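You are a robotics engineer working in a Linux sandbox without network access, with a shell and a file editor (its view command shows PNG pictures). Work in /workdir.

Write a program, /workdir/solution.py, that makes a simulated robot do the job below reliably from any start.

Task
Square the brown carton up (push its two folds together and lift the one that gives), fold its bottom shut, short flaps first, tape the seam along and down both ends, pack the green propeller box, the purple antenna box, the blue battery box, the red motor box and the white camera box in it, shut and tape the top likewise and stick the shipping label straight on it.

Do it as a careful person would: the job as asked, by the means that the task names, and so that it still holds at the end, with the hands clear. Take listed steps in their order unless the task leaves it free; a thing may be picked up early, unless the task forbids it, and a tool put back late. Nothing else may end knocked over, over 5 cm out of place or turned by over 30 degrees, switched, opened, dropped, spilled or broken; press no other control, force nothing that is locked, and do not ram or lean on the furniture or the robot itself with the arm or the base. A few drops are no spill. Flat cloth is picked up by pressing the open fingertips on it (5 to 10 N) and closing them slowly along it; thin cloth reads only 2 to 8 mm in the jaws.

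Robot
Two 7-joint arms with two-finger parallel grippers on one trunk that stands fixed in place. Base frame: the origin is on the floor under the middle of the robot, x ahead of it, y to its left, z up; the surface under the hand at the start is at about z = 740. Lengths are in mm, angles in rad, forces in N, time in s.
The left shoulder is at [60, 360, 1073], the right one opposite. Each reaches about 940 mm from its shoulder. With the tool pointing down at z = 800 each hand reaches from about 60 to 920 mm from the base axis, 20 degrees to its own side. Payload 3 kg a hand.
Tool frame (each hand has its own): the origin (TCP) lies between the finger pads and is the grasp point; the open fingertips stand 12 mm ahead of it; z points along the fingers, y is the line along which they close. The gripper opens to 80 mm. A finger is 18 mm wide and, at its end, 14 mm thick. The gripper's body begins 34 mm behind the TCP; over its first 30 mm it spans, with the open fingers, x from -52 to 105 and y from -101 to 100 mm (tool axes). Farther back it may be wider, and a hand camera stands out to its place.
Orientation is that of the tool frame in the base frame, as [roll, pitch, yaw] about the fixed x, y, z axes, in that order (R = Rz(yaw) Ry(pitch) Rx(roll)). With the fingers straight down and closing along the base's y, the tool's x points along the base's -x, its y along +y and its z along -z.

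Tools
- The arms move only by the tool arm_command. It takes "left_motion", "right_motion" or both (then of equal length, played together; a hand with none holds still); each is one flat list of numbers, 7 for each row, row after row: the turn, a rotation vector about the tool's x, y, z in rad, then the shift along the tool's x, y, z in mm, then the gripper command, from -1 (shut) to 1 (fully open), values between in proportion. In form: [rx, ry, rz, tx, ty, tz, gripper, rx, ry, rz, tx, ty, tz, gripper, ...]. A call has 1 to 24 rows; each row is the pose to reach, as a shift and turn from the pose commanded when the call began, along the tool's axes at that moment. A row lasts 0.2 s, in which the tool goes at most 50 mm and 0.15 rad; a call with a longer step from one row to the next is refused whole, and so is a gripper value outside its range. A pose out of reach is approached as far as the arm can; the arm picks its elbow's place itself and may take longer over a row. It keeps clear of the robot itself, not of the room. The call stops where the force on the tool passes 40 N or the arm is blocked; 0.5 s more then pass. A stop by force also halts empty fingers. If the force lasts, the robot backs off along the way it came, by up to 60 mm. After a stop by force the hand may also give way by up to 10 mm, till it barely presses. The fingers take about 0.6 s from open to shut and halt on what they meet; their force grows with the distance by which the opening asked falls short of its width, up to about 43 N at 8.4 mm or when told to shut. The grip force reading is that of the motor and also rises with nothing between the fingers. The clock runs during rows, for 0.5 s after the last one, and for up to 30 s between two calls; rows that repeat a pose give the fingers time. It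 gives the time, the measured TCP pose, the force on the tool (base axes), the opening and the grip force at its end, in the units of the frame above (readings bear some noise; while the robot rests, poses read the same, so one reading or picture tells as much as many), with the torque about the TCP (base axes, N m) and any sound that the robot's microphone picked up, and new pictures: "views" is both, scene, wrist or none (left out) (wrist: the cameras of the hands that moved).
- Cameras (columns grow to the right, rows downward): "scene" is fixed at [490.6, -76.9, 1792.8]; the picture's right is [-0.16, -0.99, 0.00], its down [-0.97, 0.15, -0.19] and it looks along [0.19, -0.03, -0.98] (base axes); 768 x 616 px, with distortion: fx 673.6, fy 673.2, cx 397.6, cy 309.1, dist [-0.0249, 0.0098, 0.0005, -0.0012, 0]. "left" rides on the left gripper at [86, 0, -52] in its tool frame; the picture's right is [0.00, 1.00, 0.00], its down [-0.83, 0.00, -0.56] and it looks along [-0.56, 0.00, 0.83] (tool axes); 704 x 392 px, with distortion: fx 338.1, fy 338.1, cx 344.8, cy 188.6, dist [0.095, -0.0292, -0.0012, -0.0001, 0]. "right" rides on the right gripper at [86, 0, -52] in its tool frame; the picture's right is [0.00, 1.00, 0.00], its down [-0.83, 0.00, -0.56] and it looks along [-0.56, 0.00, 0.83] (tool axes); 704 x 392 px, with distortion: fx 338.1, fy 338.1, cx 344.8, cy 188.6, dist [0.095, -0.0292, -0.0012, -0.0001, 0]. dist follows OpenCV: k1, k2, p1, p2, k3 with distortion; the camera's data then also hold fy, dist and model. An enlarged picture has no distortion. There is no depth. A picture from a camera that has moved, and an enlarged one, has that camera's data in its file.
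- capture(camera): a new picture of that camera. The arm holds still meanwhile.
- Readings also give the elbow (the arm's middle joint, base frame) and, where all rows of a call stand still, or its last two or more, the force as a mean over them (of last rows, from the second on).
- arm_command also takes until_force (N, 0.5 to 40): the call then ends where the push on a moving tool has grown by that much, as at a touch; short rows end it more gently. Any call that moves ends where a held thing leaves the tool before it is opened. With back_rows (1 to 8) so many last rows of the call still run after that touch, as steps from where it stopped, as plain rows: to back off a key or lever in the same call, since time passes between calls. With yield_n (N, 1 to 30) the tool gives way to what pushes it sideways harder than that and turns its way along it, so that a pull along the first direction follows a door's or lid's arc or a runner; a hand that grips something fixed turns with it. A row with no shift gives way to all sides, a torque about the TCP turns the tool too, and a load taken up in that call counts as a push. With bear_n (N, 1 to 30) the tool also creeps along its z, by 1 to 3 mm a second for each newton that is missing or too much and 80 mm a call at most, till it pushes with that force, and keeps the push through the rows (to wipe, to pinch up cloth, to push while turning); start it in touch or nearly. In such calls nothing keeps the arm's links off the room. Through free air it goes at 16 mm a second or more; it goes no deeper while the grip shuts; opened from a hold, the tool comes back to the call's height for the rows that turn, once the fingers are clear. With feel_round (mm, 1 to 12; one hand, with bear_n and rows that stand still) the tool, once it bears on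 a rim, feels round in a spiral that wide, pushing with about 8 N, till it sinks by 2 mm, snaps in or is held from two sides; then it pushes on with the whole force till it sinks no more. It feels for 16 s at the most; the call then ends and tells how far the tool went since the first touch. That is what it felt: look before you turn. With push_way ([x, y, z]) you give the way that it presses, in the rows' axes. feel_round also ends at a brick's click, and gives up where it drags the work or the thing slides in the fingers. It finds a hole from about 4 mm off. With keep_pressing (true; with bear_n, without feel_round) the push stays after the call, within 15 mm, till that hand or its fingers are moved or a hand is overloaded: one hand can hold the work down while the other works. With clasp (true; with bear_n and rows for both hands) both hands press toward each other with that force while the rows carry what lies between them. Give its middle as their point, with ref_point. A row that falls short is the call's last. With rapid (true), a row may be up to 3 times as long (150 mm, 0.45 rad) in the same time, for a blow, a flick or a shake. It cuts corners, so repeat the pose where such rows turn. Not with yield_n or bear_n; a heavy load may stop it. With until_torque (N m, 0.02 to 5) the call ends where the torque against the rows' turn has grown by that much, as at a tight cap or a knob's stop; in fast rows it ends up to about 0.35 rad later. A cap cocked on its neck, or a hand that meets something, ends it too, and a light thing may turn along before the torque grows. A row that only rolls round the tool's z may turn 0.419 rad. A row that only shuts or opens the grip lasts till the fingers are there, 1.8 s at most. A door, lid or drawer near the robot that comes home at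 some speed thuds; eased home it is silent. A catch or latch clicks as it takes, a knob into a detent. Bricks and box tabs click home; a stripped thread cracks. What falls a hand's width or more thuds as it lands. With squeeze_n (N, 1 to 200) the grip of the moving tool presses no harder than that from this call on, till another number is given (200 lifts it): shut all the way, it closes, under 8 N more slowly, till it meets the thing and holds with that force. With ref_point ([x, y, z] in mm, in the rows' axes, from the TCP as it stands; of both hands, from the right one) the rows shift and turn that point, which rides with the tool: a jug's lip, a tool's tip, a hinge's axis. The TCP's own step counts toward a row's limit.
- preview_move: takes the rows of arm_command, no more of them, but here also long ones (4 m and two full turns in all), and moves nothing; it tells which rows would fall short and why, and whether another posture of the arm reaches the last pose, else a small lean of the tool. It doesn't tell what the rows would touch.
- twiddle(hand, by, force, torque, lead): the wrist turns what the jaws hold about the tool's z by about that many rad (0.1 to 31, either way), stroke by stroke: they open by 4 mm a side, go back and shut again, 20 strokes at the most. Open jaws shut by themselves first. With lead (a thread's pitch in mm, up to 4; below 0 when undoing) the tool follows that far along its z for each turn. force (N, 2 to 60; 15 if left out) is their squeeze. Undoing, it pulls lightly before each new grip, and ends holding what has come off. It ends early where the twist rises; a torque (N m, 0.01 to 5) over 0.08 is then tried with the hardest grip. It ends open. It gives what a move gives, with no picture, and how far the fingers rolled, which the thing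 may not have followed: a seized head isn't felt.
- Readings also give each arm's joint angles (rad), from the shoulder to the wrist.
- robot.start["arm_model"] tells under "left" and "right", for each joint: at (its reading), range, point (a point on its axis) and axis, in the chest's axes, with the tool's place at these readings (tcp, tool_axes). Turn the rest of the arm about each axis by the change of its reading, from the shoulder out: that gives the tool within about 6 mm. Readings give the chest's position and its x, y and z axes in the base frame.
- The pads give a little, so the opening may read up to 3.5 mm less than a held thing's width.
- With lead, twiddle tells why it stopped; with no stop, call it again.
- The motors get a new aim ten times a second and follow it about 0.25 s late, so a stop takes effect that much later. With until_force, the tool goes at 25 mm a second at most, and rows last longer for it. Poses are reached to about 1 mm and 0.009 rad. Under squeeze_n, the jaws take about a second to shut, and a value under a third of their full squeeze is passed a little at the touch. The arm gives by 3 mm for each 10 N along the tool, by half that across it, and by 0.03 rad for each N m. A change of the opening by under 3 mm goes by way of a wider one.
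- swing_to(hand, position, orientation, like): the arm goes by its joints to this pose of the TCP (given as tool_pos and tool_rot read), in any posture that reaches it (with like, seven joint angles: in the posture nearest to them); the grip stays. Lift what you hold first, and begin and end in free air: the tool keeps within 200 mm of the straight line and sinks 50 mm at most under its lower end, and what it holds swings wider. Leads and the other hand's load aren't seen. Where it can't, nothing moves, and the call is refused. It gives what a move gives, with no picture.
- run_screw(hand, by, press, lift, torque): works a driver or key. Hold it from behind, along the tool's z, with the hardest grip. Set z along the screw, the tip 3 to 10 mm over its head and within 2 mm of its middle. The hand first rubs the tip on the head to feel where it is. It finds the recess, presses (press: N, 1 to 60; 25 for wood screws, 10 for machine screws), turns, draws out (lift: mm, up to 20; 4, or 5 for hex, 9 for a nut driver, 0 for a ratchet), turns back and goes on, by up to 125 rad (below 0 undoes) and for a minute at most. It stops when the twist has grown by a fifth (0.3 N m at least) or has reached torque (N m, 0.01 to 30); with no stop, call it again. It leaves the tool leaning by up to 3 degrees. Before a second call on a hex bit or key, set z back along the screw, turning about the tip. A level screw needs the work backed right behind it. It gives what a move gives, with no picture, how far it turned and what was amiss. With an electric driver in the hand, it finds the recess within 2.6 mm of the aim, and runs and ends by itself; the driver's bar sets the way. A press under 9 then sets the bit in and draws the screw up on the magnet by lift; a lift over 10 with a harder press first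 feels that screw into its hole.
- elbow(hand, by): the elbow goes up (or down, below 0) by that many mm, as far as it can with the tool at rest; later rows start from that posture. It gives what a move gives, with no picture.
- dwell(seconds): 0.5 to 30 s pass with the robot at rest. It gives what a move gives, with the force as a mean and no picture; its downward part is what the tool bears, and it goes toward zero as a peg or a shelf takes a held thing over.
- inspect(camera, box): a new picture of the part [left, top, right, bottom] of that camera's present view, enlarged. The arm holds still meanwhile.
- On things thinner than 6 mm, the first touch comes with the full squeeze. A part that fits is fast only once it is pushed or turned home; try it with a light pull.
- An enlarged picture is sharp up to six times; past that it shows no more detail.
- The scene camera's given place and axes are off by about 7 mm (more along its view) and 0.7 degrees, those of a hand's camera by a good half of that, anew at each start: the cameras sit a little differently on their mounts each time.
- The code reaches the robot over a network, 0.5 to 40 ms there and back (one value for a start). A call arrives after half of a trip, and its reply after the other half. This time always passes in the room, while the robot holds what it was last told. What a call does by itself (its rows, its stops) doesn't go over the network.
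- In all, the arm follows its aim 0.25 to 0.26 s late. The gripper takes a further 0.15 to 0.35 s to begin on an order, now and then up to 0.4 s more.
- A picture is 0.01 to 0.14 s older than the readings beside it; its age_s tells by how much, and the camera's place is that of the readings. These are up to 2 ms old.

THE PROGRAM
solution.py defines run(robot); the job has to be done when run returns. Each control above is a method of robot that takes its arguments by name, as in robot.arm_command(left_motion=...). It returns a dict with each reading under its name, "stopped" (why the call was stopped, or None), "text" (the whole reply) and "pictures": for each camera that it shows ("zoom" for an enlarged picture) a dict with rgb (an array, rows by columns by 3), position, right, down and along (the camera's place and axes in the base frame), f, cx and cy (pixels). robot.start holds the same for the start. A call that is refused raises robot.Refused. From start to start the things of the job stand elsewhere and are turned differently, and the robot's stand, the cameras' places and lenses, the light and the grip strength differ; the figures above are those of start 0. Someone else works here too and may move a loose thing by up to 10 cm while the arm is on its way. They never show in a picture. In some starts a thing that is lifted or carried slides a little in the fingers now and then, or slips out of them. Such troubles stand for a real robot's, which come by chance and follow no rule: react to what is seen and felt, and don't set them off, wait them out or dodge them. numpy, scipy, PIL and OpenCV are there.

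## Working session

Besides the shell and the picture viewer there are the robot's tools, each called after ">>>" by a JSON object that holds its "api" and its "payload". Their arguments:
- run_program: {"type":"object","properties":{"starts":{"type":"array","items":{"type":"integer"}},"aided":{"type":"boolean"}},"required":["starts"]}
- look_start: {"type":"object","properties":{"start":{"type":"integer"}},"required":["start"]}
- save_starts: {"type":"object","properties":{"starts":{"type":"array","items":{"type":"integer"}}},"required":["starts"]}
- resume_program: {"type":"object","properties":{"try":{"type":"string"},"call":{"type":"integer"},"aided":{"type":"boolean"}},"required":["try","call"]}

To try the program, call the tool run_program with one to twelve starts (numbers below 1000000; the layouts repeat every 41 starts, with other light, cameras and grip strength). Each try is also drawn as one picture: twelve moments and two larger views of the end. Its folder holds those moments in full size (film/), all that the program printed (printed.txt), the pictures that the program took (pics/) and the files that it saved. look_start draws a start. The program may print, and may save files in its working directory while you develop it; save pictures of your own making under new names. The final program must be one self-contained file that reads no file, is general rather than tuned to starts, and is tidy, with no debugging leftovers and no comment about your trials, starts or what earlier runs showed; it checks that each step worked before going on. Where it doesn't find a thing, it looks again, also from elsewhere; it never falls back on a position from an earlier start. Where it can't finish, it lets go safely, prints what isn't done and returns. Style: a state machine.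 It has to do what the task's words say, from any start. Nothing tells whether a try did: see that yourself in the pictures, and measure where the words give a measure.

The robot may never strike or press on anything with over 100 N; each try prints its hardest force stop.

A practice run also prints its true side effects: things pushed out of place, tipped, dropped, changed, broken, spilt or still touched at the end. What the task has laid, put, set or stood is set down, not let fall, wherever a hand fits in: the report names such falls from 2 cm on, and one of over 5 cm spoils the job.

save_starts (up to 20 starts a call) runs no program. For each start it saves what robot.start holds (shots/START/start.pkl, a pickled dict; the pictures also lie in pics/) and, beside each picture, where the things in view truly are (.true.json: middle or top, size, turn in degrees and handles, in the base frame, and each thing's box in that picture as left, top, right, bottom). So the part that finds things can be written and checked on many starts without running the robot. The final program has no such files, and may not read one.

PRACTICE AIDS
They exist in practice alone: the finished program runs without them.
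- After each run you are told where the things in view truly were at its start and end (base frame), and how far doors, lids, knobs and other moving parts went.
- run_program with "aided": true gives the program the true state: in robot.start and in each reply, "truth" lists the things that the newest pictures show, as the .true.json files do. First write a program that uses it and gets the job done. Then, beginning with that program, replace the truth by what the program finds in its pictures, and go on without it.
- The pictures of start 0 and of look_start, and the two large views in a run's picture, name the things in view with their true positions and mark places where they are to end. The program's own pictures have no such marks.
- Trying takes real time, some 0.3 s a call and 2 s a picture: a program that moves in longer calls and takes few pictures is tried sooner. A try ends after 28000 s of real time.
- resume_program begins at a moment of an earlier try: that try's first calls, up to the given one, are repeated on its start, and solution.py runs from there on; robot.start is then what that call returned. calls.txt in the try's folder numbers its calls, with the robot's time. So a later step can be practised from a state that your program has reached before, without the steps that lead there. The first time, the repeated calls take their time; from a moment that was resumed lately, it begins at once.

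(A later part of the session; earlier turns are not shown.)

```bash
cd /workdir && sed -n 331,640p src/70_job.py; cat dev/wrap.py
```

```text
        arms.both(squaring_path, place, step=12, turn=4.5, loaded=True)
        for hand, shifts in (('right', ((0, -30, 0), (0, -50, 20), (0, -100, 50))), ('left', ((0, 25, 0), (0, 60, 100)))):
            arms.go(hand, *(arms.aim[hand].shifted(place.axes @ shift) for shift in shifts), step=6, loaded=True)
        self.carton = Carton('lying', place.moved(0, 46), skew=-16)
        return 'assess'

    def assess(self):
        """See how the carton lies, and go on from there."""
        spot, place = self.table.spot, self.carton.place
        if 'square the carton' in self.todo:
            flat = place if self.carton.attitude == 'flat' else place.moved(0, -46)
            guesses = [Carton('flat', flat)] + [Carton('lying', flat.moved(0, 46), skew=skew) for skew in (-8, -25, -34)]
        elif 'tape the bottom' in self.todo:
            guesses = [Carton('lying', self.squaring_place.moved(0, 46), skew=-8), Carton('inverted', spot.moved(turn=90))]
        else:
            guesses = [Carton('inverted', place, SHUT), Carton('upright', spot)]
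        self.locate_carton(others=guesses)
        attitude = self.carton.attitude
        if attitude != 'flat':
            self.finished('square the carton')
        if attitude == 'inverted':
            return 'fold_shorts' if 'tape the bottom' in self.todo else 'flip'
        return {'flat': 'clear', 'lying': 'stand', 'upright': 'spread'}[attitude]

    def stand(self):
        """Stand the carton on the spot, bottom up and crosswise."""
        lying, spot = self.carton, self.table.spot
        middle = TABLE + CARD / 2 + HALF_SHORT * np.cos(np.radians(lying.skew))
        start = lying.place.moved(0, STAND_OFFSET * np.tan(np.radians(lying.skew)))
        self.carry(clasp_pose, HALF_LONG + CARD / 2, (start, middle + STAND_OFFSET, -45),
                   (spot.moved(STAND_OFFSET), MIDDLE['inverted'] - 1, 45), TABLE + 190)
        self.carton = Carton('inverted', spot.moved(turn=90), skew=3)
        return 'assess'

    def fold_shorts(self):
        attitude = self.carton.attitude
        least, rest = {'inverted': (84, 90), 'upright': (44, 52)}[attitude]
        for _ in range(3):
            place = self.carton.place
            self.travel(**{hand: short_flap_path(hand, attitude)[0].within(place) for hand in HANDS})
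            self.arms.both(lambda hand: short_flap_path(hand, attitude)[1:2], place)
            self.arms.both(lambda hand: short_flap_path(hand, attitude)[2:], place, step=10)
            self.carton = self.carton._replace(flaps=(rest, rest, *self.carton.flaps[2:]))
            self.locate_carton()
            if min(self.carton.flaps[:2]) > least:
                break
        return 'turn' if attitude == 'inverted' else 'fold_longs'

    def turn(self):
        """Turn the inverted carton lengthwise by one of its long flaps."""
        here, spot = self.carton.place, self.table.spot
        if here.gap(spot) < 15 and abs(here.yaw - spot.yaw) < 6:
            return 'fold_longs'
        wall = rot(Z, -self.carton.skew) @ [0, -HALF_SHORT, MIDDLE['inverted'] + LONG_HINGE]
        grasp = Pose(wall + rot(X, -self.carton.flaps[2]) @ Z * 63, DOWN, 50)
        self.travel(left=REST['left'], right=grasp.within(here).back(60))
        self.pick_up('right', grasp.within(here), CARD, 200)
        del self.loads['right']
        held = grasp.opened(0)
        self.arms.go('right', *(held.shifted(6 * Z).within(here.toward(spot, share)) for share in np.linspace(0, 1, 19)),
                     held.within(spot), loaded=True)
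        self.arms.grip('right', 40)
        self.carton = self.carton._replace(place=spot)
        self.locate_carton()
        return 'turn'

    def fold_longs(self):
        """Bend the long flaps flat; the left hand then holds both down while the right one leaves."""
        arms = self.arms
        if self.visits['fold_longs', self.todo[0]] > 1 or self.todo[0].startswith('tape'):
            self.locate_carton(others=[self.carton._replace(flaps=(90, 90, 50, 50))])
        attitude, place, flaps, _ = self.carton
        paths = {hand: [pose.within(place) for pose in closing_path(hand, attitude, angle)]
                 for hand, angle in zip(HANDS, flaps[:1:-1])}

        def close(*hands):
            self.travel(**{hand: paths[hand][0] for hand in hands})
            arms.move({hand: paths[hand][1:2] for hand in hands})
            arms.move({hand: paths[hand][2:3] for hand in hands}, step=15)
            if arms.move({hand: paths[hand][3:] for hand in hands}, step=15, loaded=True, until_force=22):
                raise Trouble('the long flaps do not go down')

        if attitude == 'upright' and min(flaps[2:]) < -25:
            hold = [fingertip([0, 45, MIDDLE[attitude] + SHORT_HINGE + up], downward(-90, -10), 80).within(place)
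                    for up in (110, 62, 1)]
            self.travel(left=hold[0], right=paths['right'][0])
            arms.go('left', hold[1])
            arms.go('left', hold[2], step=12)
            close('right')
            arms.go('left', hold[0].shifted(place.axes @ [0, 100, 30]), loaded=True)
            close('left')
        else:
            close(*HANDS)
        arms.go('left', *(long_flap_pose('left', attitude, *stage).within(place)
                          for stage in ((70, 45), (45, 45), (20, 45), (0, 45, 15), (0, 130, 60))), loaded=True)
        self.carton = self.carton._replace(flaps=(90, 90, 90, 50))
        place = self.glance(self.pictures_from(left=self.watch_pose('left', True)))
        self.travel(left=straddle_pose(attitude, 0, 30, 110).within(place))
        arms.go('left', straddle_pose(attitude, 0, 8, 60).within(place))
        arms.go('left', straddle_pose(attitude, 0, 8).within(place))
        arms.go('left', *(straddle_pose(attitude, angle).within(place) for angle in range(0, 91, 10)),
                straddle_pose(attitude, 90, 0, -7).within(place), step=8, loaded=True)
        if not 4 < arms.force('left')[2] < 30:
            raise Trouble('the left hand does not hold the flaps down')
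        arms.go('right', *(long_flap_pose('right', attitude, *stage).within(place) for stage in ((90, 45, 15), (0, 150, 70))))
        self.carton = self.carton._replace(flaps=SHUT)
        self.finished(f'shut the {FACE[attitude]}')
        return 'take_gun'

    def take_gun(self):
        grasp = Pose(GUN_GRIP + GUN_HEIGHT * Z, DOWN, 60)
        pose = self.reach_for('gun', 'right', grasp.within(self.table.places['gun']), 130 * Z)
        if pose is None:
            return 'take_gun'
        self.pick_up('right', pose, 22, 200)
        self.arms.go('right', drawn_in('right', pose.shifted(280 * Z).opened(0)),
                     Pose(REST['right'].point, pose.axes), step=30, loaded=True)
        return 'tape'

    def tape(self):
        """Roll the tape up the far end, along the seam and down the near end, and cut it."""
        arms, (attitude, place, _, _) = self.arms, self.carton
        lengthwise = place.axes[:, 0]

        def roller(x, up, lean, y=0.0):
            return gun_pose(x, top_of(attitude) + up, lean, y).within(place)

        def roll(stages, way, force, give, depth):
            """Go through some stages, as deep along a way as gives a force. Gives that depth."""
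            for stage in stages:
                for _ in range(8):
                    arms.go('right', *[roller(*stage).shifted(way * depth)] * 3, step=8, turn=3.5, loaded=True)
                    push = (weight - arms.force('right')) @ way
                    depth += np.clip((force - push) * give, -2.5, 2.5)
                    if push > force * .65:
                        break
                else:
                    raise Trouble('the roller does not meet the carton')
            return depth

        arms.go('right', drawn_in('right', roller(50, 60, 0, -150)), roller(FAR_WALL + 20, 35, 0),
                roller(FAR_WALL + 20, -10, 5), roller(FAR_WALL + 16, -WALL_TAPE, FAR_LEAN))
        arms.go('right', *[roller(FAR_WALL + 10, -WALL_TAPE, FAR_LEAN)] * 4)
        weight = arms.force('right')
        wall = roll([(FAR_WALL, up, FAR_LEAN) for up in (-WALL_TAPE, -36, -10)], -lengthwise, 5, 1, 2)
        slip = 5 - wall
        arms.go('right', roller(FAR_WALL - wall, 0, FAR_LEAN), roller(FAR_WALL - wall - 2, 8, 7),
                roller(105 + slip, 9, 2), step=5, loaded=True)
        before_left_hand = place.local(arms.pose('left').point)[0] + 90
        top = roll([(x, ROLLER_RADIUS, 2) for x in np.linspace(101 + slip, before_left_hand, 4)], -Z, 9, .4, 3)

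        held = arms.pose('left').opened(None)
        arms.go('left', held.shifted(30 * Z), held.shifted(place.axes @ [-20, 120, 60]),
                *(steady_pose(attitude, *stage).within(place) for stage in ((50, 60), (20,))))
        arms.go('left', steady_pose(attitude, 10).within(place))
        arms.go('left', steady_pose(attitude, -9).within(place), step=5, loaded=True)

        for x, lean, force in ((-25, -14, 8), (-50, -28, 7), (-76, -40, 6), (-102, NEAR_LEAN, 5.5)):
            top = roll([(x + slip, ROLLER_RADIUS, lean)], -Z, force, .5, top)
        arms.go('right', *(roller(x + slip, ROLLER_RADIUS - top - down, NEAR_LEAN)
                           for x, down in ((-115, -1), (-131, 0), (-131, 20))), step=5, loaded=True)
        wall = roll([(-FAR_WALL, up, NEAR_LEAN) for up in (-15, -40, -WALL_TAPE)], lengthwise, 4.5, 1, slip - 1)
        arms.go('right', *[roller(wall - 4 - FAR_WALL, -WALL_TAPE, CUTTING_LEAN)] * 3, turn=2.3, loaded=True)
        arms.go('right', roller(-FAR_WALL - 30, -WALL_TAPE, CUTTING_LEAN), step=6, loaded=True)
        arms.go('right', roller(-FAR_WALL - 40, 40, -20), roller(-60, 60, 0, -220))
        arms.go('left', *(steady_pose(attitude, *stage).within(place) for stage in ((20,), (100, 100))), loaded=True)
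        return 'put_gun'

    def put_gun(self):
        if 'right' in self.loads:
            self.set_down('right')
        return 'check_tape'

    def check_tape(self):
        attitude, place = self.carton[:2]
        top = top_of(attitude)
        views = self.pictures_from(**{hand: gaze(place(70 * SIDE[hand], 0, top - 20),
                                                 downward(place.yaw - 90 * SIDE[hand] - 45, -25), 290) for hand in HANDS})
        self.locate_carton(views)
        covers = []
        for hand, view in zip(HANDS, views):
            seam = np.array([(x * SIDE[hand], 0, top) for x in range(0, 96, 5)], float)
            end = np.array([(108.6 * SIDE[hand], 0, top - down) for down in range(15, 46, 3)], float)
            covers += [tape_cover(view, self.carton.place, points) for points in (seam, end)]
        if min(covers) < .5 and self.visits['check_tape', self.todo[0]] == 1:
            return 'fold_longs'
        if min(covers) < .5:
            print(f'The tape on the {FACE[attitude]} may have a gap.')
        self.finished(f'tape the {FACE[attitude]}')
        return 'flip' if attitude == 'inverted' else 'peel'

    def flip(self):
        """Turn the carton over, its taped bottom down."""
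        self.carry(flip_pose, HALF_SHORT + CARD / 2, (self.carton.place, MIDDLE['inverted'] - FLIP_OFFSET, -180),
                   (self.table.spot, MIDDLE['upright'] + FLIP_OFFSET, 0), TABLE + 185)
        self.carton = Carton('upright', self.table.spot)
        return 'assess'

    def spread(self):
        place = self.carton.place
        self.travel(**{hand: spreading_path(hand)[0].within(place) for hand in HANDS})
        self.arms.both(lambda hand: spreading_path(hand)[1:2], place)
        self.arms.both(lambda hand: spreading_path(hand)[2:3], place)
        self.arms.both(lambda hand: spreading_path(hand)[3:], place, step=15, loaded=True)
        self.carton = self.carton._replace(flaps=SPREAD)
        self.locate_carton()
        return 'pack' if max(self.carton.flaps[2:]) < -55 else 'spread'

    def pack(self):
        """See what is in the carton, and put the next box in."""
        arms, table = self.arms, self.table
        above = gaze(self.carton.place(z=TABLE + 20), downward(self.carton.place.yaw, 22), 330)
        views = self.pictures_from(left=above, right=self.watch_pose('right', True))
        self.locate_carton(views)
        self.carton = self.carton._replace(flaps=SPREAD)
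        for name in table.loose_boxes():
            area = area_inside(views[0], name, self.carton.place)
            if area - self.look_alike.setdefault(name, area) < .35 * np.prod(BOXES[name][:2]):
                break
            self.finished(f'pack the {name} box')
            del table.places[name]
        else:
            return 'fold_shorts'
        grasp = table.packing_grasp(name, table.places[name], self.carton.place)
        if not grasp:
            self.rearrange([name], lambda box, place: table.packing_grasp(box, place, self.carton.place))
            return 'pack'
        pose = self.reach_for(name, 'left', grasp, -70 * grasp.axes[:, 2])
        if pose is None:
            return 'pack'
        width = pose.opening - 24
        self.pick_up('left', pose, width, 25)
        arms.go('left', pose.shifted(60 * Z).opened(None), step=20, loaded=True)
        _, x, y = PACKING[name]
        inside = Pose(np.array([x, y, TABLE + 72]), downward(0 if x > 0 else -180))
        self.travel(left=inside.within(self.carton.place).raised(TABLE + 250))
        inside = inside.within(self.glance([self.eyes.look(hand) for hand in HANDS]))
        arms.go('left', inside.shifted(110 * Z))
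        arms.go('left', inside, until_force=4, step=5)
        if arms.pose('left').point[2] > inside.point[2] + 16:
            raise Trouble(f'the {name} box does not go down into the carton')
        if arms.opening('left') > width / 2:
            self.look_alike[name] = 0
        del self.loads['left']
        arms.grip('left', width + 5)
        arms.go('left', inside.shifted(170 * Z), step=25, loaded=True)
        return 'pack'

    def peel(self):
        """Pinch the label's free end and draw it off the feeder."""
        arms = self.arms
        self.rest('right')
        pose = label_pinch_pose().within(self.table.places['feeder'])
        pose = self.reach_for('feeder', 'left', pose, 50 * Z - 50 * pose.axes[:, 2])
        if pose is None:
            return 'peel'
        feeder = self.table.places['feeder']
        arms.go('left', pose.back(45))
        arms.go('left', pose.back(30))
        arms.go('left', pose, step=8, loaded=True)
        arms.go('left', *(pose.shifted(up * Z).opened(0) for up in (0, 3, 6, 9, 10, 10, 10)), squeeze_n=200, loaded=True)
        arms.go('left', *(pose.shifted(feeder.axes @ [x, 0, up]).opened(0) for x, up in ((0, 15), (5, 35), (-5, 70), (-20, 120))),
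                step=6, loaded=True)
        left_behind = feeder.all(circle(20, 0, LABEL_HEIGHT, 20))
        if self.eyes.look('left').colour_at('white', left_behind).mean() > .5:
            raise Trouble('the label is still on the feeder')
        return 'stick'

    def stick(self):
        """Lay the label on, far end first; the right hand holds it there while the left one lets go."""
        arms = self.arms
        self.travel(left=label_laying_pose(0, 150).within(self.carton.place), right=self.watch_pose('right', True))
        place = self.glance([self.eyes.look(hand) for hand in HANDS])
        arms.go('left', label_laying_pose(0, 95).within(place))
        arms.go('left', *(label_laying_pose(*stage).within(place)
                          for stage in ((0, 69), (-10, 58), (-19, 44), (-26, 30), (-30, 21), (-32, 15))), step=5)
        press = fingertip([36, 23, top_of('upright')], sideways('right', 60), 4, -9).within(place)
        arms.go('right', press.shifted(place.axes @ [0, -80, 60]), press.shifted(15 * Z))
        arms.go('right', press.shifted(8 * Z))
        arms.go('right', press.shifted(-4 * Z), step=3, loaded=True)
        arms.go('left', *[label_laying_pose(-32, 17, 10).within(place)] * 4,
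                label_laying_pose(-65, 20).within(place), step=3, loaded=True)
        arms.go('left', label_laying_pose(-80, 120).within(place), loaded=True)
        arms.go('right', press.shifted(15 * Z), press.shifted(place.axes @ [0, -150, 100]), loaded=True)
        return 'rub'

    def rub(self):
        """Press the label on all along, and see that it lies straight."""
        top = top_of('upright')
        views = self.locate_carton()
        place = self.carton.place
        label = find_large(label_shape(top), views, place.moved(0, 38), 40, np.arange(-20, 21, 4))
        if label.colour < .3:
            raise Trouble('the label is not on the carton')
        dabs = [fingertip([x, 0, top], DOWN, 20).within(label.place) for x in (38, 19, 0, -19, -38)]
        self.travel(left=dabs[0].shifted(40 * Z), right=self.watch_pose('right', True))
        for dab in dabs:
            self.arms.go('left', dab.shifted(10 * Z))
            self.arms.go('left', *[dab.shifted(-4 * Z)] * 3, dab.shifted(10 * Z), step=4, loaded=True)
        views = self.locate_carton()
        label = find_near(label_shape(top), views, label.place)
        if sure(label) and abs(wrap(label.place.yaw - self.carton.place.yaw, 180)) < 6:
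            self.finished('stick the label')
        return None


def run(robot):
    Job(robot).run()


# ======== development logging (not part of the final program)
import re as _re, json as _json, time as _time, hashlib as _hl, traceback as _tb, sys as _sys
from numpy import array, float32, float64
_LOG = open('log.txt', 'w')
def _log(*a): print(*a, file=_LOG, flush=True)
def _r(v, n=1): return np.round(np.array(v, float), n).tolist()
class _Robot:
    def __init__(s, robot):
        s._r, s.start, s.Refused, s.n, s.t, s.truth = robot, robot.start, robot.Refused, FIRST_CALL, 0, {}
    def __getattr__(s, name):
        def call(**kw):
            r = getattr(s._r, name)(**kw); s.n += 1; s.t = r.get('time', s.t)
            f = _sys._getframe(1); st = []
            while f and f.f_code.co_name != 'run':
                st.append('%s:%d' % (f.f_code.co_name, f.f_lineno)); f = f.f_back
            st = [x for x in st[::-1] if not x.startswith(('move:', 'go:', '_', '<', 'wrapped'))]
            t = '%d t%.0f %s %s' % (s.n, s.t, name if name != 'arm_command' else '', '>'.join(st))
            if name == 'capture':
                tr = r.get('truth') or []
                s.truth.update({x['name'].replace('brown carton', 'c'): x for x in tr})
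                open('truth.jsonl', 'a').write(_json.dumps([s.n, kw['camera'], tr, s.job_state()]) + '\n')
                t += ' ' + kw['camera']
            else:
                for h in HANDS:
                    if h + '_motion' in kw or kw.get('hand') == h:
                        t += ' | %s %s F%s o%.1f q%s' % (h[0].upper(), _r(r[h + '_tool_pos']), _r(r[h + '_contact_force']), r[h + '_opening'], _r(r[h + '_joint angles'], 2))
                    elif np.linalg.norm(r[h + '_contact_force']) > 3.5: t += ' | (%s F%s)' % (h[0], _r(r[h + '_contact_force'], 0))
                odd = [l for l in r['text'].split('\n') if l.strip() and not _re.match(r'(time|left_|right_|chest|truth|stopped|\w+ joints allow|stops so far)', l)]
                if odd: t += ' TEXT ' + ' // '.join(odd).replace('out of reach, approached as far as the arm can', 'OOR')[:330]
                if r.get('stopped'): t += ' STOP ' + r['stopped'][:110]
                if r.get('sound'): t += ' SOUND ' + str(r['sound'])
            _log(t)
            return r
        return call
    def job_state(s):
        j = s.job
        return {'mounts': {h: [m.tolist() for m in v] for h, v in j.eyes.mounts.items()}, 'wood': {h: v.tolist() for h, v in j.eyes.wood.items()},
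                'carton': j.carton and [j.carton.attitude, list(j.carton.place), list(j.carton.flaps), j.carton.skew], 'open': {h: j.arms.opening(h) for h in HANDS}}
def _true_carton(T):
    try:
        v = T['c']; out = 'true y%.0f t%s ' % (v['yaw'], v.get('tilt'))
        w = [np.array(T[k]['centre']) for k in ('c left wall', 'c right wall') if k in T]
        if len(w) == 2: out += 'mid%s ' % _r((w[0] + w[1])[:2] / 2)
        return out + ' '.join('%s=%g' % (''.join(x[0] for x in n.split()[1:]), v['now']) for n, v in sorted(T.items()) if 'now' in v and abs(v['now']) > 3)
    except KeyError: return ''
def _wrap(cls, name, after):
    old = getattr(cls, name)
    def wrapped(self, *a, **k):
        t0 = _time.process_time(); r = old(self, *a, **k); after(self, a, r, _time.process_time() - t0); return r
    setattr(cls, name, wrapped)
def _fc(j, a, r, t):
    _log('     fit', r[0].attitude, _r(r[0].place), _r(r[0].flaps, 0), 'skew %.1f ev %.2f rad %d cpu %.1f' % (r[0].skew, r[1], a[2], t)); j._ev = max(getattr(j, '_ev', 0), r[1])
_wrap(Job, 'fit_carton', _fc)
def _lc(j, a, r, t):
    c = j.carton; _log('   FIT', c.attitude[:3], _r(c.place), *([] if c.attitude == 'flat' else [[int(x) for x in c.flaps], 'sk%.0f' % c.skew]), 'ev %.2f cpu %.0f' % (j._ev, t), _true_carton(j.robot.truth)); j._ev = 0
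_wrap(Job, 'locate_carton', _lc)
def _rec(j, a, r, t):
    n = a[0]; tr = [v for k, v in j.robot.truth.items() if k.startswith({'gun': 'red tape', 'feeder': 'shipping', 'red': 'red motor'}.get(n, n))]
    p = j.table.places.get(n); e = [999]
    if r and tr: e = [*(p.xy - tr[0]['centre'][:2]), wrap(p.yaw - tr[0]['yaw'], 90)]
    _log('     rec' if max(np.abs(e)) < 4 else '   REC', n, r, _r(p or []), 'err', _r(e), 'cpu %.1f' % t, 'true', tr and (tr[0]['centre'], tr[0]['yaw'] + 90 * (n != 'gun'), tr[0].get('tilt')))
_wrap(Job, 'recognise', _rec)
_wrap(Table, 'rearrangement', lambda j, a, r, t: _log('   MOVE', r.name, r.hand, r.lifted, _r(r.pose.point), _r(r.place), 'cpu %.1f' % t))
_wrap(Table, 'choose_squaring_place', lambda j, a, r, t: _log('   PLAN edge', j.edge, 'spot', _r(j.spot), 'sq', _r(r), {k: _r(j.places[k], 0) for k in ('board', 'shirts')}))
_wrap(Eyes, 'trim', lambda j, a, r, t: _log('     MOUNT', a[0], _r(np.degrees(Rotation.from_matrix(j.mounts[a[0]][0]).as_rotvec()), 2), _r(j.mounts[a[0]][1])))
_wrap(Eyes, 'mount', lambda j, a, r, t: _log('     MOUNT0' if r else '   MOUNT0', a[0], r, _r(np.degrees(Rotation.from_matrix(j.mounts[a[0]][0]).as_rotvec()), 2), _r(j.mounts[a[0]][1])))
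def _wrapf(name, fmt):
    old = globals()[name]
    def wrapped(*a, **k):
        r = old(*a, **k); s = fmt(a, r)
        if s: _log('    ' if name == 'sure' else '  ', name, s)
        return r
    globals()[name] = wrapped
_wrapf('sure', lambda a, r: a[0] and '%s e%.2f c%.2f s%.2f' % (_r(a[0].place), a[0].edges, a[0].colour, a[0].seen))
_wrapf('tape_cover', lambda a, r: '%.2f' % r)
_wrapf('area_inside', lambda a, r: r and '%s %d' % (a[1], r))
def _snapshot(j):
    with np.printoptions(threshold=10 ** 9, precision=6, linewidth=10 ** 9):
        return repr({'job': {k: getattr(j, k) for k in ('carton', 'squaring_place', 'route', 'loads', 'clasping', 'todo', 'look_alike')}, 'eyes': {'mounts': j.eyes.mounts, 'wood': j.eyes.wood},
                     'table': {k: getattr(j.table, k) for k in ('edge', 'sizes', 'places', 'spot')}, 'arms': {'aim': j.arms.aim}})
class _Stop(BaseException): pass
def _state(name):
    old = getattr(Job, name)
    def wrapped(j):
        if name == STOP_AT[0]:
            STOP_AT[1] -= 1
        open('states.jsonl', 'a').write(_json.dumps([j.robot.n, name, _snapshot(j)]) + '\n')
        if name == STOP_AT[0] and STOP_AT[1] <= 0: raise _Stop
        _log('STATE', name, 'call', j.robot.n, 't %.0f' % j.robot.t)
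        try: return old(j)
        except Exception as e:
            _log('TROUBLE', name, repr(e)); _TR.append(1)
            if len(_TR) > MAX_TROUBLE: print('dev stop:', name, e, 'call', j.robot.n); _log(_tb.format_exc()); raise _Stop
            raise
    setattr(Job, name, wrapped)
_TR = []
for _n in [n for n in vars(Job)][list(vars(Job)).index('survey'):]:
    if callable(vars(Job)[_n]) and not _n.startswith('_'): _state(_n)
def run(robot):
    global SAVED, FIRST_CALL
    if SAVED:
        SAVED = min(SAVED, key=lambda x: sum(np.linalg.norm(eval(x[2])['arms']['aim'][h].point - robot.start[h + '_tool_pos']) for h in HANDS)); FIRST_CALL = SAVED[0]
        for h in HANDS: robot.start.setdefault('pictures', {})[h] = robot.capture(camera=h)['pictures'][h]
        FIRST_CALL += 2
    r = _Robot(robot); j = r.job = Job(r)
    if SAVED:
        d = eval(SAVED[2])
        for k, o in (('job', j), ('eyes', j.eyes), ('table', j.table), ('arms', j.arms)): vars(o).update(d[k])
    try: j.run(*SAVED[1:2])
    except _Stop: pass
    except Exception: _log(_tb.format_exc()); print(_tb.format_exc()[-600:])
    print('end t %.0f calls %d' % (r.t, r.n))
```

```bash
cd /workdir && ls runs | tail -12; ls runs/054_start3; cat dev/s.sh dev/lg.sh dev/q.sh; cat dev/tp.py; cat dev/pic.py; cat dev/build.py
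```

```text
053_start0
053_start10
053_start17
053_start3
054_start13
054_start17
054_start21
054_start25
054_start3
054_start32
054_start36
054_start6
calls.txt
film
film.png
log.txt
pics
printed.txt
solution.py
states.jsonl
truth.jsonl
#!/bin/bash
# s.sh run [from call] [to call]: summary
for r in $1; do echo "== $r"; awk -v a=${2:-0} -v b=${3:-99999} '{ if ($1 ~ /^[0-9]+$/) n=$1; if (n>=a && n<=b) print }' runs/$r/log.txt | grep -v '^    \|^  File\|^Traceback\|^   tape_cover\|^   area_in\|^<run' | awk '$1 !~ /^[0-9]+$/ || $3=="swing_to" || (/STOP/ && !/as was asked/) || /leant|thud/' | sed -E 's/, /,/g; s/ q\[[^]]*\]//g; s/\.0([],])/\1/g; s/^STATE ([a-z_]+) call ([0-9]+) t [0-9]+/@\1 \2/; s/^ +//; s/ (bbf|bw|fbf|lbf|lw|rbf|rw|btf|ftf|ltf|rtf)=[-0-9.]+//g; s/ cpu [0-9.]+//; s/^([0-9]+) t[0-9]+ swing_to .*\| ([LR]).*/@sw\2\1/; s/ \(the readings.*//; s/; the commanded.*//; s/^FIT ([a-z]+) (\[[^]]*\]) .*ev 0(\.[0-9]+).*/@\1\2\3/' | cut -c1-200 | awk '/^@/ {printf "%s ",$0; next} {print}'; echo; done
#!/bin/bash
# lg.sh run from to : compact call lines
awk -v a=$2 -v b=$3 '{ if ($1 ~ /^[0-9]+$/) n=$1; if (n>=a && n<=b) print }' runs/$1/log.txt | sed -E 's/ q\[[^]]*\]//g; s/, /,/g; s/  +/ /g' | cut -c1-${4:-220}
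#!/bin/bash
# q.sh run from to : positions and joints
awk -v a=$2 -v b=$3 '$1 ~ /^[0-9]+$/ && $1>=a && $1<=b && $3!="capture"' runs/$1/log.txt | sed -E 's/, /,/g; s/ F\[[^]]*\] o[0-9.]+//g; s/(\[[-0-9]+)\.[0-9],([-0-9]+)\.[0-9],([-0-9]+)\.[0-9]\] q/\1,\2,\3] /g; s/ t[0-9]+ +([a-z_]+)[^ ]*/ \1/' | cut -c1-160
"""tape log in the carton frame: tp.py run"""
import sys,re,json
import numpy as np
from scipy.spatial.transform import Rotation
exec(open('/workdir/dev/kin.py').read())
run=sys.argv[1]; which=int(sys.argv[2]) if len(sys.argv)>2 else None
S=[x for x in map(json.loads,open(f'/workdir/runs/{run}/states.jsonl'))]
L=open(f'/workdir/runs/{run}/log.txt').read().splitlines(); k=-1
for i,s in enumerate(S):
    if s[1]!='tape': continue
    k+=1
    if which is not None and k!=which: continue
    m=re.search(r"attitude='(\w+)', place=Place\(x=np.float64\(([-\d.]+)\), y=np.float64\(([-\d.]+)\), yaw=np.float64\(([-\d.]+)",s[2]); att=m[1]; c=np.array([float(m[2]),float(m[3]),740+52.3+(126.2 if att=='inverted' else 52.2)]); W=rot(Z,float(m[4]))
    end=S[i+1][0] if i+1<len(S) else 9999; print('--',att,c[:2].round(1)); out=[]
    for l in L:
        w=l.split()
        if w and w[0].isdigit() and s[0]<int(w[0])<=end and 'let_go' not in l:
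            m=re.search(r'\| R (\[.*?\]) F(\[.*?\]) o([\d.]+) q(\[.*?\])',l); lf=re.search(r'\(l F(\[.*?\])',l)
            if not m: out.append('[L]'); continue
            p,F,o,q=map(eval,m.groups()); R=KK['right'].fk(q)[1]; r=(p+R@[-182,-33.4,0]-c)@W; F=(np.array(F)+[0,0,4.3])@W; n=-R[:,0]@W
            out.append('(%.0f,%.0f|%.0f)F%.0f,%.0f%s'%(r[0],r[2],np.degrees(np.arctan2(-n[0],-n[2])),F[0],F[2],'o%.0f'%o if o>22.6 else '')+(' '+re.search(r'heard: ([\w, ]+)',l)[1].strip().upper() if 'heard' in l else ''))
    print(' '.join(out))
"""pic.py out cols scale run:call ..."""
import sys,json,glob,os,subprocess
fs=[]
for a in sys.argv[4:]:
    if ':' in a: run,cs=a.split(':')
    else: cs=a
    d='/workdir/runs/'+run; calls=[json.loads(l)[0] for l in open(d+'/truth.jsonl')]
    files=sorted((f for f in glob.glob(d+'/pics/*.png') if not os.path.basename(f).startswith('000')),key=lambda f:int(os.path.basename(f).split('_')[0]))
    files=files[len(files)-len(calls):]
    fs.append(files[calls.index(int(cs))])
subprocess.run(['python','/workdir/dev/mk.py',*sys.argv[1:4],*fs])
"""build.py [final] [stop=state:n] [max=n] [resume=runs/xxx:call]"""
import sys,glob,json
o=dict(a.split('=') if '=' in a else (a,1) for a in sys.argv[1:])
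s=''.join(open(f).read()+('\n' if i else '\n') for i,f in enumerate(sorted(glob.glob('/workdir/src/[1-9]*.py'))))
import re
s=re.sub(r'\n{4,}','\n\n\n',s).rstrip('\n')+'\n'
if 'final' not in o:
    saved=[]; first=0
    if 'resume' in o:
        for one in o['resume'].split(','):
            d,c=one.split(':'); first=int(c)
            if not d.startswith('runs'): d='runs/'+d
            x=[x for x in map(json.loads,open(f'/workdir/{d}/states.jsonl')) if x[0]==first][0 if 'firststate' in o else -1]
            if 'state' in o: x[1]=o['state']
            saved.append(x)
    st=o.get('stop','none:1').split(':')
    s+=f"\nSAVED={saved!r}\nFIRST_CALL={first}\nSTOP_AT=[{st[0]!r},{int(st[1]) if len(st)>1 else 1}]\nMAX_TROUBLE={int(o.get('max',99))}\n"+open('/workdir/dev/wrap.py').read()
open('/workdir/solution.py','w').write(s); compile(s,'solution.py','exec'); print(len(s.splitlines()),'lines')
```

```bash
cd /workdir && export OMP_NUM_THREADS=1; bash dev/s.sh "054_start36" 355 420 | cut -c1-260; bash dev/lg.sh 054_start36 366 378 420
```

```text
== 054_start36
@pack 361 @upr[487.6,-228.4,25.3].59 @fold_shorts 366 @swL370 @swR371 TROUBLE fold_shorts OutOfReach('the left hand fell 179 mm short')
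@fold_shorts 377 @swL379 @swR380 TROUBLE fold_shorts OutOfReach('the left hand fell 179 mm short')
@fold_shorts 386 @swL388 @swR389 TROUBLE fold_shorts OutOfReach('the left hand fell 181 mm short')


366 t682 capture pack:1993>pictures_from:1513>look:739>capture:732 right
 fit upright [487.6,-228.4,25.3] [1.0,-2.0,-74.0,-72.0] skew -2.3 ev 0.59 rad 0 cpu 1.7
 FIT upr [487.6,-228.4,25.3] [1,-2,-74,-71] sk-2 ev 0.59 cpu 2 true y25 t90 mid[489.0,-229.0] bbf=90.1 btf=-72.4 bw=92.6 fbf=90.3 ftf=-72.5 lbf=90 lw=87.4 rbf=89.9 rw=87.4
 area_inside white 2544
STATE fold_shorts call 366 t 682
367 t684 fold_shorts:1820>travel:1509>travel:1227>rise:1200 | L [515.9,-215.2,1040.8] F[0.2,0.3,-0.7] o79.7 | R [487.9,-484.1,1038.9] F[-0.2,1.2,-0.6] o80.1
368 t691 fold_shorts:1820>travel:1509>travel:1232 | L [340.2,-299.0,1039.9] F[-1.0,0.0,-0.6] o79.7 | R [638.8,-182.0,1041.2] F[0.2,0.0,-0.5] o80.1
369 t693 fold_shorts:1820>travel:1509>travel:1232 | L [332.7,-302.3,1039.7] F[-0.1,-0.9,-0.1] o79.7 | R [649.3,-159.6,1041.4] F[-0.5,-1.1,-0.3] o80.1 TEXT left hand OOR: row 2 (row 2: the arm would meet the other arm; short by 6.0 mm and 0.035 rad) // 
370 t695 swing_to fold_shorts:1820>travel:1509>travel:1230>swing:1253 | L [499.7,340.5,1160.0] F[0.3,-0.2,-0.9] o79.7
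371 t698 swing_to fold_shorts:1820>travel:1509>travel:1230>swing:1253 | R [499.5,-579.8,1159.7] F[0.7,-0.7,-0.6] o80.1
372 t704 fold_shorts:1820>travel:1509>travel:1232 | L [360.3,-166.3,1064.6] F[-0.5,0.0,1.1] o79.7 | R [622.0,-236.5,1062.1] F[0.0,0.9,-0.1] o80.1 TEXT left hand OOR: row 12 (row 12: the arm would meet the other arm; short by 13.0 mm and 0.0 rad) // 
TROUBLE fold_shorts OutOfReach('the left hand fell 179 mm short')
373 t706 let_go:1693>withdraw:1679 | R [625.0,-235.6,1096.7] F[0.2,0.0,1.0] o80.1
374 t706 let_go:1693>withdraw:1679 | L [358.9,-168.1,1100.2] F[0.7,-0.8,-0.6] o79.7
375 t708 let_go:1693>unload:1686>grip:1189 | R [624.8,-235.5,1096.8] F[-0.3,0.3,-0.2] o80.1
376 t709 let_go:1693>unload:1686>grip:1189 | L [359.0,-168.1,1099.8] F[0.2,0.0,-0.4] o79.7
377 t712 let_go:1693>travel:1232 | L [501.4,341.1,1110.3] F[-0.3,0.3,-0.2] o79.7 | R [500.1,-578.6,1110.6] F[0.3,-0.3,-0.1] o80.1
STATE fold_shorts call 377 t 712
378 t717 fold_shorts:1820>travel:1509>travel:1232 | L [325.4,-302.6,1041.7] F[-0.2,-0.5,1.2] o79.7 | R [654.7,-150.2,1039.2] F[0.2,-0.1,0.2] o80.1 TEXT left hand OOR: row 15 (row 15: the arm would meet the other arm; short by 6.0 mm and 0.0 rad) // 
```

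```bash
cd /workdir && export OMP_NUM_THREADS=1; bash dev/q.sh 054_start36 360 390; echo; for r in 3 13 21 25; do n=$(grep 'STATE fold_shorts' runs/054_start$r/log.txt | tail -1 | awk '{print $4}'); grep PLAN runs/054_start$r/log.txt | cut -c1-60;  bash dev/q.sh 054_start$r $((n+1)) $((n+6)); done
```

```text
360 pack | L [475,-263,817] [0.61,1.04,0.55,1.25,-0.56,0.99,-1.47]
361 pack | L [476,-262,981] [0.59,0.83,0.62,1.19,-0.47,1.26,-1.52]
362 pack | L [476,-263,1039] [0.61,0.8,0.63,1.09,-0.44,1.38,-1.54] | R [487,-481,1040] [0.1,0.23,-0.8,2.12,0.94,1.88,0.57]
363 pack | L [515,-217,1041] [0.66,0.78,0.26,1.01,0.17,1.48,1.15] | R [488,-483,1040] [0.09,0.24,-0.8,2.11,0.95,1.89,0.57]
364 pack | L [516,-214,1008] [0.65,0.77,0.25,1.11,0.2,1.4,1.23] | R [488,-484,1023] [0.08,0.28,-0.79,2.12,0.96,1.88,0.54]
367 fold_shorts | L [515,-215,1040] [0.66,0.76,0.25,1.04,0.19,1.46,1.25] | R [487,-484,1038] [0.08,0.24,-0.79,2.11,0.94,1.89,0.57]
368 fold_shorts | L [340,-299,1039] [0.9,0.61,0.4,1.31,-0.28,1.28,0.34] | R [638,-182,1041] [-0.61,0.55,1.08,1.68,-0.38,1.38,-1.1]
369 fold_shorts | L [332,-302,1039] [0.91,0.61,0.4,1.31,-0.3,1.29,0.3] | R [649,-159,1041] [-0.7,0.83,1.38,1.64,-0.76,1.48,-1.1] TEXT left hand OOR: row 2 (row 
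370 swing_to fold_shorts:1820>travel:1509>travel:1230>swing:1253 | L [499,340,1160] [0.06,-0.37,-0.01,2.23,-0.0,1.28,-1.0]
371 swing_to fold_shorts:1820>travel:1509>travel:1230>swing:1253 | R [499,-579,1159] [-0.46,-0.22,0.0,2.09,0.0,1.27,-1.51]
372 fold_shorts | L [360,-166,1064] [0.48,0.23,0.64,1.84,-0.23,1.15,0.1] | R [622,-236,1062] [2.12,-0.68,-1.64,1.87,-0.68,1.38,-1.14] TEXT left hand OOR: row 12
373 let_go | R [625,-235,1096] [2.12,-0.65,-1.61,1.8,-0.65,1.45,-1.16]
374 let_go | L [358,-168,1100] [0.48,0.21,0.65,1.77,-0.21,1.23,0.09]
375 let_go | R [624,-235,1096] [2.12,-0.65,-1.6,1.8,-0.65,1.45,-1.16]
376 let_go | L [359,-168,1099] [0.48,0.21,0.65,1.77,-0.21,1.23,0.09]
377 let_go | L [501,341,1110] [0.04,-0.35,-0.0,2.34,-0.0,1.16,-1.01] | R [500,-578,1110] [1.03,-0.8,-1.2,2.13,-0.73,1.42,-0.94]
378 fold_shorts | L [325,-302,1041] [0.79,0.63,0.58,1.34,-0.44,1.29,0.29] | R [654,-150,1039] [2.49,-0.78,-1.82,1.65,-0.75,1.43,-1.22] TEXT left hand OOR: row 1
379 swing_to fold_shorts:1820>travel:1509>travel:1230>swing:1253 | L [499,340,1160] [0.05,-0.38,-0.0,2.23,0.0,1.28,-1.01]
380 swing_to fold_shorts:1820>travel:1509>travel:1230>swing:1253 | R [499,-580,1160] [-0.41,-0.22,-0.04,2.08,-0.01,1.28,-1.5]
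381 fold_shorts | L [356,-166,1065] [0.47,0.22,0.66,1.84,-0.23,1.15,0.1] | R [623,-235,1064] [2.12,-0.68,-1.63,1.86,-0.69,1.38,-1.13] TEXT left hand OOR: row 12
382 let_go | R [625,-234,1098] [2.12,-0.66,-1.6,1.8,-0.65,1.45,-1.15]
383 let_go | L [355,-167,1100] [0.47,0.2,0.66,1.78,-0.21,1.22,0.08]
384 let_go | R [625,-234,1098] [2.12,-0.66,-1.6,1.8,-0.65,1.45,-1.16]
385 let_go | L [355,-167,1099] [0.47,0.2,0.66,1.78,-0.21,1.22,0.08]
386 let_go | L [501,340,1110] [0.04,-0.35,0.0,2.34,0.01,1.16,-1.01] | R [500,-579,1108] [1.02,-0.79,-1.2,2.14,-0.73,1.41,-0.94]
387 fold_shorts | L [320,-302,1037] [0.8,0.64,0.59,1.34,-0.44,1.3,0.3] | R [653,-149,1040] [2.49,-0.78,-1.82,1.65,-0.74,1.43,-1.23] TEXT left hand OOR: row 15 (
388 swing_to fold_shorts:1820>travel:1509>travel:1230>swing:1253 | L [500,340,1159] [0.06,-0.37,-0.01,2.23,-0.0,1.29,-1.0]
389 swing_to fold_shorts:1820>travel:1509>travel:1230>swing:1253 | R [500,-579,1159] [-0.43,-0.22,-0.03,2.08,-0.01,1.27,-1.5]
390 fold_shorts | L [359,-165,1066] [0.48,0.22,0.65,1.84,-0.23,1.15,0.09] | R [621,-233,1064] [2.12,-0.68,-1.63,1.87,-0.68,1.38,-1.14] TEXT left hand OOR: row 1

   PLAN edge 240.0 spot [490.0, -215.0, 25.0] sq [460.0, -15
387 fold_shorts | L [520,-203,1039] [0.47,0.79,0.54,1.08,-0.0,1.45,1.32] | R [491,-469,1041] [0.11,0.22,-0.79,2.14,0.96,1.87,0.59]
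388 fold_shorts | L [341,-284,1042] [0.65,0.63,0.71,1.39,-0.46,1.29,0.42] | R [642,-173,1038] [-0.49,0.5,0.94,1.66,-0.3,1.36,-1.13]
389 fold_shorts | L [323,-292,966] [0.69,0.7,0.68,1.49,-0.56,1.14,0.35] | R [657,-139,962] [-0.58,0.82,1.18,1.71,-0.78,1.27,-1.18]
390 fold_shorts | L [322,-292,895] [0.72,0.78,0.63,1.52,-0.61,1.04,0.39] | R [662,-142,894] [-0.53,0.92,1.09,1.72,-0.87,1.18,-1.14]
391 fold_shorts | L [364,-271,928] [0.66,0.72,0.63,1.52,-0.61,1.09,0.33] | R [615,-160,929] [-0.68,0.8,1.2,1.88,-0.78,1.23,-1.15]
392 fold_shorts | L [353,-275,961] [0.64,0.68,0.67,1.51,-0.55,1.13,0.3] | R [625,-156,963] [-0.7,0.76,1.25,1.86,-0.76,1.23,-1.16]
   PLAN edge 388.0 spot [538.0, -185.0, 20.0] sq [500.0, -18
425 fold_shorts | L [563,-168,1039] [0.49,0.84,0.44,0.94,0.03,1.57,1.16] | R [535,-440,1039] [0.11,0.27,-0.7,2.07,1.04,1.83,0.64]
426 fold_shorts | L [371,-243,1041] [0.61,0.51,0.63,1.54,-0.38,1.22,0.2] | R [701,-143,1043] [-0.32,0.71,0.9,1.35,-0.45,1.47,-1.12]
427 fold_shorts | L [357,-249,964] [0.64,0.58,0.6,1.64,-0.47,1.05,0.18] | R [712,-123,968] [-0.39,0.93,1.09,1.41,-0.79,1.37,-1.18]
428 fold_shorts | L [361,-249,895] [0.64,0.69,0.58,1.66,-0.55,0.94,0.23] | R [709,-126,894] [-0.38,0.99,1.01,1.48,-0.84,1.25,-1.15]
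429 fold_shorts | L [408,-235,928] [0.63,0.65,0.54,1.61,-0.55,1.0,0.16] | R [665,-139,926] [-0.49,0.87,1.09,1.64,-0.77,1.29,-1.13]
430 fold_shorts | L [396,-239,961] [0.6,0.61,0.58,1.6,-0.47,1.06,0.12] | R [675,-136,959] [-0.5,0.83,1.11,1.62,-0.76,1.28,-1.14]
   PLAN edge 236.0 spot [538.0, -185.0, 20.0] sq [460.0, -21
442 fold_shorts | L [556,-163,1041] [0.61,0.77,0.18,1.0,0.21,1.56,1.06] | R [537,-439,1038] [-0.22,0.22,-0.34,2.08,1.0,1.75,0.68]
443 fold_shorts | L [367,-241,1037] [0.8,0.44,0.38,1.58,-0.25,1.16,0.08] | R [705,-137,1041] [-0.32,0.74,0.93,1.34,-0.51,1.46,-1.17]
444 fold_shorts | L [359,-245,960] [0.82,0.52,0.36,1.67,-0.32,1.0,0.08] | R [709,-122,966] [-0.35,0.87,1.0,1.43,-0.71,1.33,-1.19]
445 fold_shorts | L [358,-244,893] [0.83,0.61,0.34,1.71,-0.36,0.87,0.11] | R [714,-125,895] [-0.34,0.96,0.95,1.46,-0.78,1.22,-1.17]
446 fold_shorts | L [409,-232,931] [0.8,0.58,0.31,1.64,-0.38,0.96,0.04] | R [664,-142,929] [-0.47,0.82,1.03,1.66,-0.71,1.25,-1.14]
447 fold_shorts | L [398,-237,965] [0.78,0.55,0.35,1.61,-0.31,1.02,0.01] | R [675,-139,962] [-0.48,0.78,1.06,1.64,-0.69,1.25,-1.15]
   PLAN edge 288.0 spot [514.0, -65.0, 30.0] sq [460.0, -80.
299 fold_shorts | L [546,-44,1040] [0.44,0.38,0.18,1.63,0.28,1.31,1.05] | R [517,-317,1040] [0.13,0.03,-0.45,2.34,1.11,1.54,0.73]
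300 fold_shorts | L [365,-152,1039] [0.65,0.2,0.42,1.92,-0.17,1.06,0.18] | R [670,19,1039] [0.02,0.87,0.91,1.09,-0.57,1.55,-1.17]
301 fold_shorts | L [357,-157,959] [0.67,0.3,0.41,2.0,-0.26,0.88,0.2] | R [677,32,965] [-0.08,1.13,1.22,1.15,-0.99,1.53,-1.16]
302 fold_shorts | L [356,-158,894] [0.7,0.41,0.38,2.03,-0.34,0.76,0.27] | R [676,33,895] [-0.09,1.23,1.19,1.21,-1.06,1.44,-1.13]
303 fold_shorts | L [403,-132,932] [0.66,0.35,0.35,2.01,-0.35,0.84,0.2] | R [632,6,927] [-0.24,1.12,1.25,1.44,-1.0,1.47,-1.05]
304 fold_shorts | L [392,-138,964] [0.64,0.29,0.39,2.0,-0.26,0.89,0.14] | R [642,12,961] [-0.24,1.09,1.3,1.41,-1.01,1.48,-1.05]
```

```bash
cd /workdir && export OMP_NUM_THREADS=1; bash dev/lg.sh 054_start25 296 335 330 | grep -v '^ fit'
```

```text
296 t543 pack:1993>pictures_from:1512>travel:1509>travel:1232 | L [546.2,-45.9,1010.3] F[0.2,-0.3,0.1] o80.0 | R [517.6,-316.8,1023.6] F[0.2,-1.2,0.0] o79.7
297 t543 capture pack:1993>pictures_from:1513>look:739>capture:732 left
298 t543 capture pack:1993>pictures_from:1513>look:739>capture:732 right
 FIT upr [517.7,-63.2,30.8] [1,0,-70,-71] sk-2 ev 0.54 cpu 2 true y30 t90 mid[519.0,-63.5] bbf=90.1 btf=-69 bw=92.2 fbf=90.3 ftf=-73.1 lbf=95.1 lw=87.8 rbf=90 rw=87.8
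 area_inside white 2896
STATE fold_shorts call 298 t 543
299 t545 fold_shorts:1820>travel:1509>travel:1227>rise:1200 | L [546.4,-44.7,1040.4] F[0.0,-0.2,-0.1] o80.0 | R [517.8,-317.2,1040.6] F[0.2,-0.1,-0.4] o79.7
300 t552 fold_shorts:1820>travel:1509>travel:1232 | L [365.9,-152.5,1039.2] F[0.1,-0.2,0.0] o80.0 | R [670.6,19.4,1039.6] F[0.6,-0.4,1.1] o79.7
301 t554 fold_shorts:1820>travel:1509>travel:1232 | L [357.8,-157.8,959.4] F[-0.5,0.0,-0.1] o80.0 | R [677.5,32.8,965.0] F[-0.3,1.1,0.3] o79.7
302 t555 fold_shorts:1821>both:1177 | L [356.4,-158.8,894.0] F[-0.7,-0.9,0.5] o80.0 | R [676.9,33.0,895.0] F[-0.9,0.7,-0.1] o79.7
303 t560 fold_shorts:1822>both:1177 | L [403.1,-132.3,932.1] F[0.2,-0.4,-0.5] o80.0 | R [632.8,6.9,927.6] F[0.4,0.0,0.5] o79.7
304 t562 fold_shorts:1822>both:1177 | L [392.8,-138.5,964.9] F[-0.2,0.7,-0.4] o80.0 | R [642.7,12.6,961.2] F[0.1,0.6,-0.4] o79.7
305 t562 fold_shorts:1824>locate_carton:1546>pictures_from:1512>travel:1509>travel:1227>rise:1200 | L [392.9,-138.3,1039.7] F[0.7,-0.1,0.2] o80.0 | R [641.7,10.5,1037.9] F[0.2,-0.5,-0.3] o79.7
306 t565 fold_shorts:1824>locate_carton:1546>pictures_from:1512>travel:1509>travel:1232 | L [516.5,110.0,1098.9] F[0.0,0.3,-0.8] o80.0 | R [516.8,-237.4,1096.5] F[0.4,-1.1,-1.3] o79.7
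307 t565 capture fold_shorts:1824>locate_carton:1546>pictures_from:1513>look:739>capture:732 left
308 t565 capture fold_shorts:1824>locate_carton:1546>pictures_from:1513>look:739>capture:732 right
 FIT upr [518.4,-65.0,30.7] [45,50,-69,-73] sk-2 ev 0.57 cpu 2 true y31 t90 mid[517.5,-65.0] bbf=90.1 btf=-69 bw=92.2 fbf=90.3 ftf=-73.1 lbf=95.1 ltf=44.3 lw=87.8 rbf=90 rtf=49.5 rw=87.8
STATE fold_longs call 308 t 565
309 t571 swing_to fold_longs:1866>travel:1509>travel:1230>swing:1253 | R [499.8,-579.9,1160.0] F[-0.3,-0.3,0.2] o79.7
310 t577 fold_longs:1866>travel:1509>travel:1232 | L [492.9,-23.6,960.9] F[-0.5,-0.8,-0.4] o80.0 | R [704.9,-222.4,914.3] F[-0.5,0.2,-0.7] o6.8
311 t579 fold_longs:1867 | L [495.8,-22.7,912.9] F[0.9,0.1,0.0] o80.0
312 t581 fold_longs:1868 | L [495.7,-25.2,854.6] F[1.1,3.5,6.7] o78.9
313 t582 fold_longs:1869>close:1857>travel:1509>travel:1227>rise:1200 | (l F[2.0,3.0,6.0]) | R [705.8,-225.0,1038.6] F[0.5,0.3,-0.1] o6.8
314 t584 fold_longs:1869>close:1857>travel:1509>travel:1232 | (l F[2.0,3.0,8.0]) | R [707.2,-219.0,921.4] F[0.1,0.7,0.3] o6.8
315 t585 fold_longs:1869>close:1858 | (l F[3.0,2.0,8.0]) | R [685.0,-190.4,831.5] F[0.1,-0.5,0.7] o6.8
316 t586 fold_longs:1869>close:1859 | (l F[3.0,0.0,6.0]) | R [664.4,-145.7,825.1] F[-0.4,-0.6,0.5] o6.8
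317 t593 fold_longs:1869>close:1860 | R [625.8,-79.3,897.6] F[2.3,-0.9,-0.1] o6.7 STOP stopped in row 16 (right hand): the force on the tool changed by as much as was asked; the commanded pose now 
TROUBLE fold_longs Trouble('the long flaps do not go down')
318 t594 let_go:1693>withdraw:1679 | R [635.8,-97.0,918.7] F[1.3,-0.1,-0.5] o6.7
319 t595 let_go:1693>withdraw:1679 | L [492.3,-22.0,887.0] F[0.3,0.3,-0.7] o79.9
320 t596 let_go:1693>unload:1686>grip:1189 | R [636.2,-97.5,918.9] F[-0.3,0.2,0.0] o11.6
321 t597 let_go:1693>unload:1686>grip:1189 | L [492.3,-22.3,887.2] F[-1.1,0.1,0.1] o79.9
322 t599 let_go:1693>travel:1227>rise:1200 | L [491.8,-21.4,1112.1] F[0.3,0.5,0.1] o79.9 | R [637.8,-99.4,1109.3] F[0.3,0.1,-0.4] o11.6
323 t604 let_go:1693>travel:1232 | L [501.2,339.9,1109.4] F[-0.5,0.0,0.1] o79.9 | R [497.8,-577.7,1109.3] F[-0.8,0.4,-0.1] o79.6
STATE fold_longs call 323 t 604
324 t606 fold_longs:1851>locate_carton:1546>pictures_from:1512>travel:1509>travel:1232 | L [519.3,108.7,1096.8] F[0.7,-0.7,0.8] o79.9 | R [518.8,-239.9,1097.1] F[0.5,0.4,0.4] o79.6
325 t606 capture fold_longs:1851>locate_carton:1546>pictures_from:1513>look:739>capture:732 left
326 t606 capture fold_longs:1851>locate_carton:1546>pictures_from:1513>look:739>capture:732 right
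 FIT upr [498.6,-69.9,35.3] [45,49,-7,-74] sk-2 ev 0.54 cpu 3 true y35 t90 mid[498.5,-69.5] bbf=90.1 btf=-7.5 bw=92.6 fbf=90.3 ftf=-73 lbf=95.1 ltf=44.3 lw=87.4 rbf=90 rtf=49.5 rw=87.4
327 t614 fold_longs:1866>travel:1509>travel:1232 | L [467.5,-30.3,958.2] F[-0.3,0.2,1.0] o79.9 | R [654.2,-147.7,978.7] F[0.9,-0.1,0.0] o5.1
328 t615 fold_longs:1867 | L [470.7,-31.0,914.2] F[0.4,0.9,-0.1] o79.9
329 t617 fold_longs:1868 | L [477.1,-31.7,854.9] F[1.4,2.6,6.3] o79.3
330 t618 fold_longs:1869>close:1857>travel:1509>travel:1227>rise:1200 | (l F[1.0,2.0,7.0]) | R [655.7,-149.0,1039.6] F[-0.8,-0.4,-1.0] o5.1
331 t620 fold_longs:1869>close:1857>travel:1509>travel:1232 | (l F[-0.0,3.0,8.0]) | R [653.3,-147.0,978.5] F[-0.8,0.3,0.2] o5.1
332 t621 fold_longs:1869>close:1858 | (l F[-1.0,3.0,8.0]) | R [642.6,-131.6,891.5] F[-0.2,0.0,0.1] o5.1
333 t622 fold_longs:1869>close:1859 | (l F[1.0,1.0,7.0]) | R [632.3,-118.5,890.4] F[-0.5,-0.1,-0.3] o5.1
334 t625 fold_longs:1869>close:1860 | R [605.3,-76.0,892.5] F[1.8,-1.8,1.6] o5.0 STOP stopped in row 8 (right hand): the force on the tool changed by as much as was asked; the commanded pose now l
TROUBLE fold_longs Trouble('the long flaps do not go down')
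Traceback (most recent call last):
 File "solution.py",line 2185,in wrapped
 try: return old(j)
 ~~~^^^
 File "solution.py",line 1869,in fold_longs
 close('right')
 ~~~~~^^^^^^^^^
 File "solution.py",line 1861,in close
 raise Trouble('the long flaps do not go down')
<run_path>.Trouble: the long flaps do not go down
```

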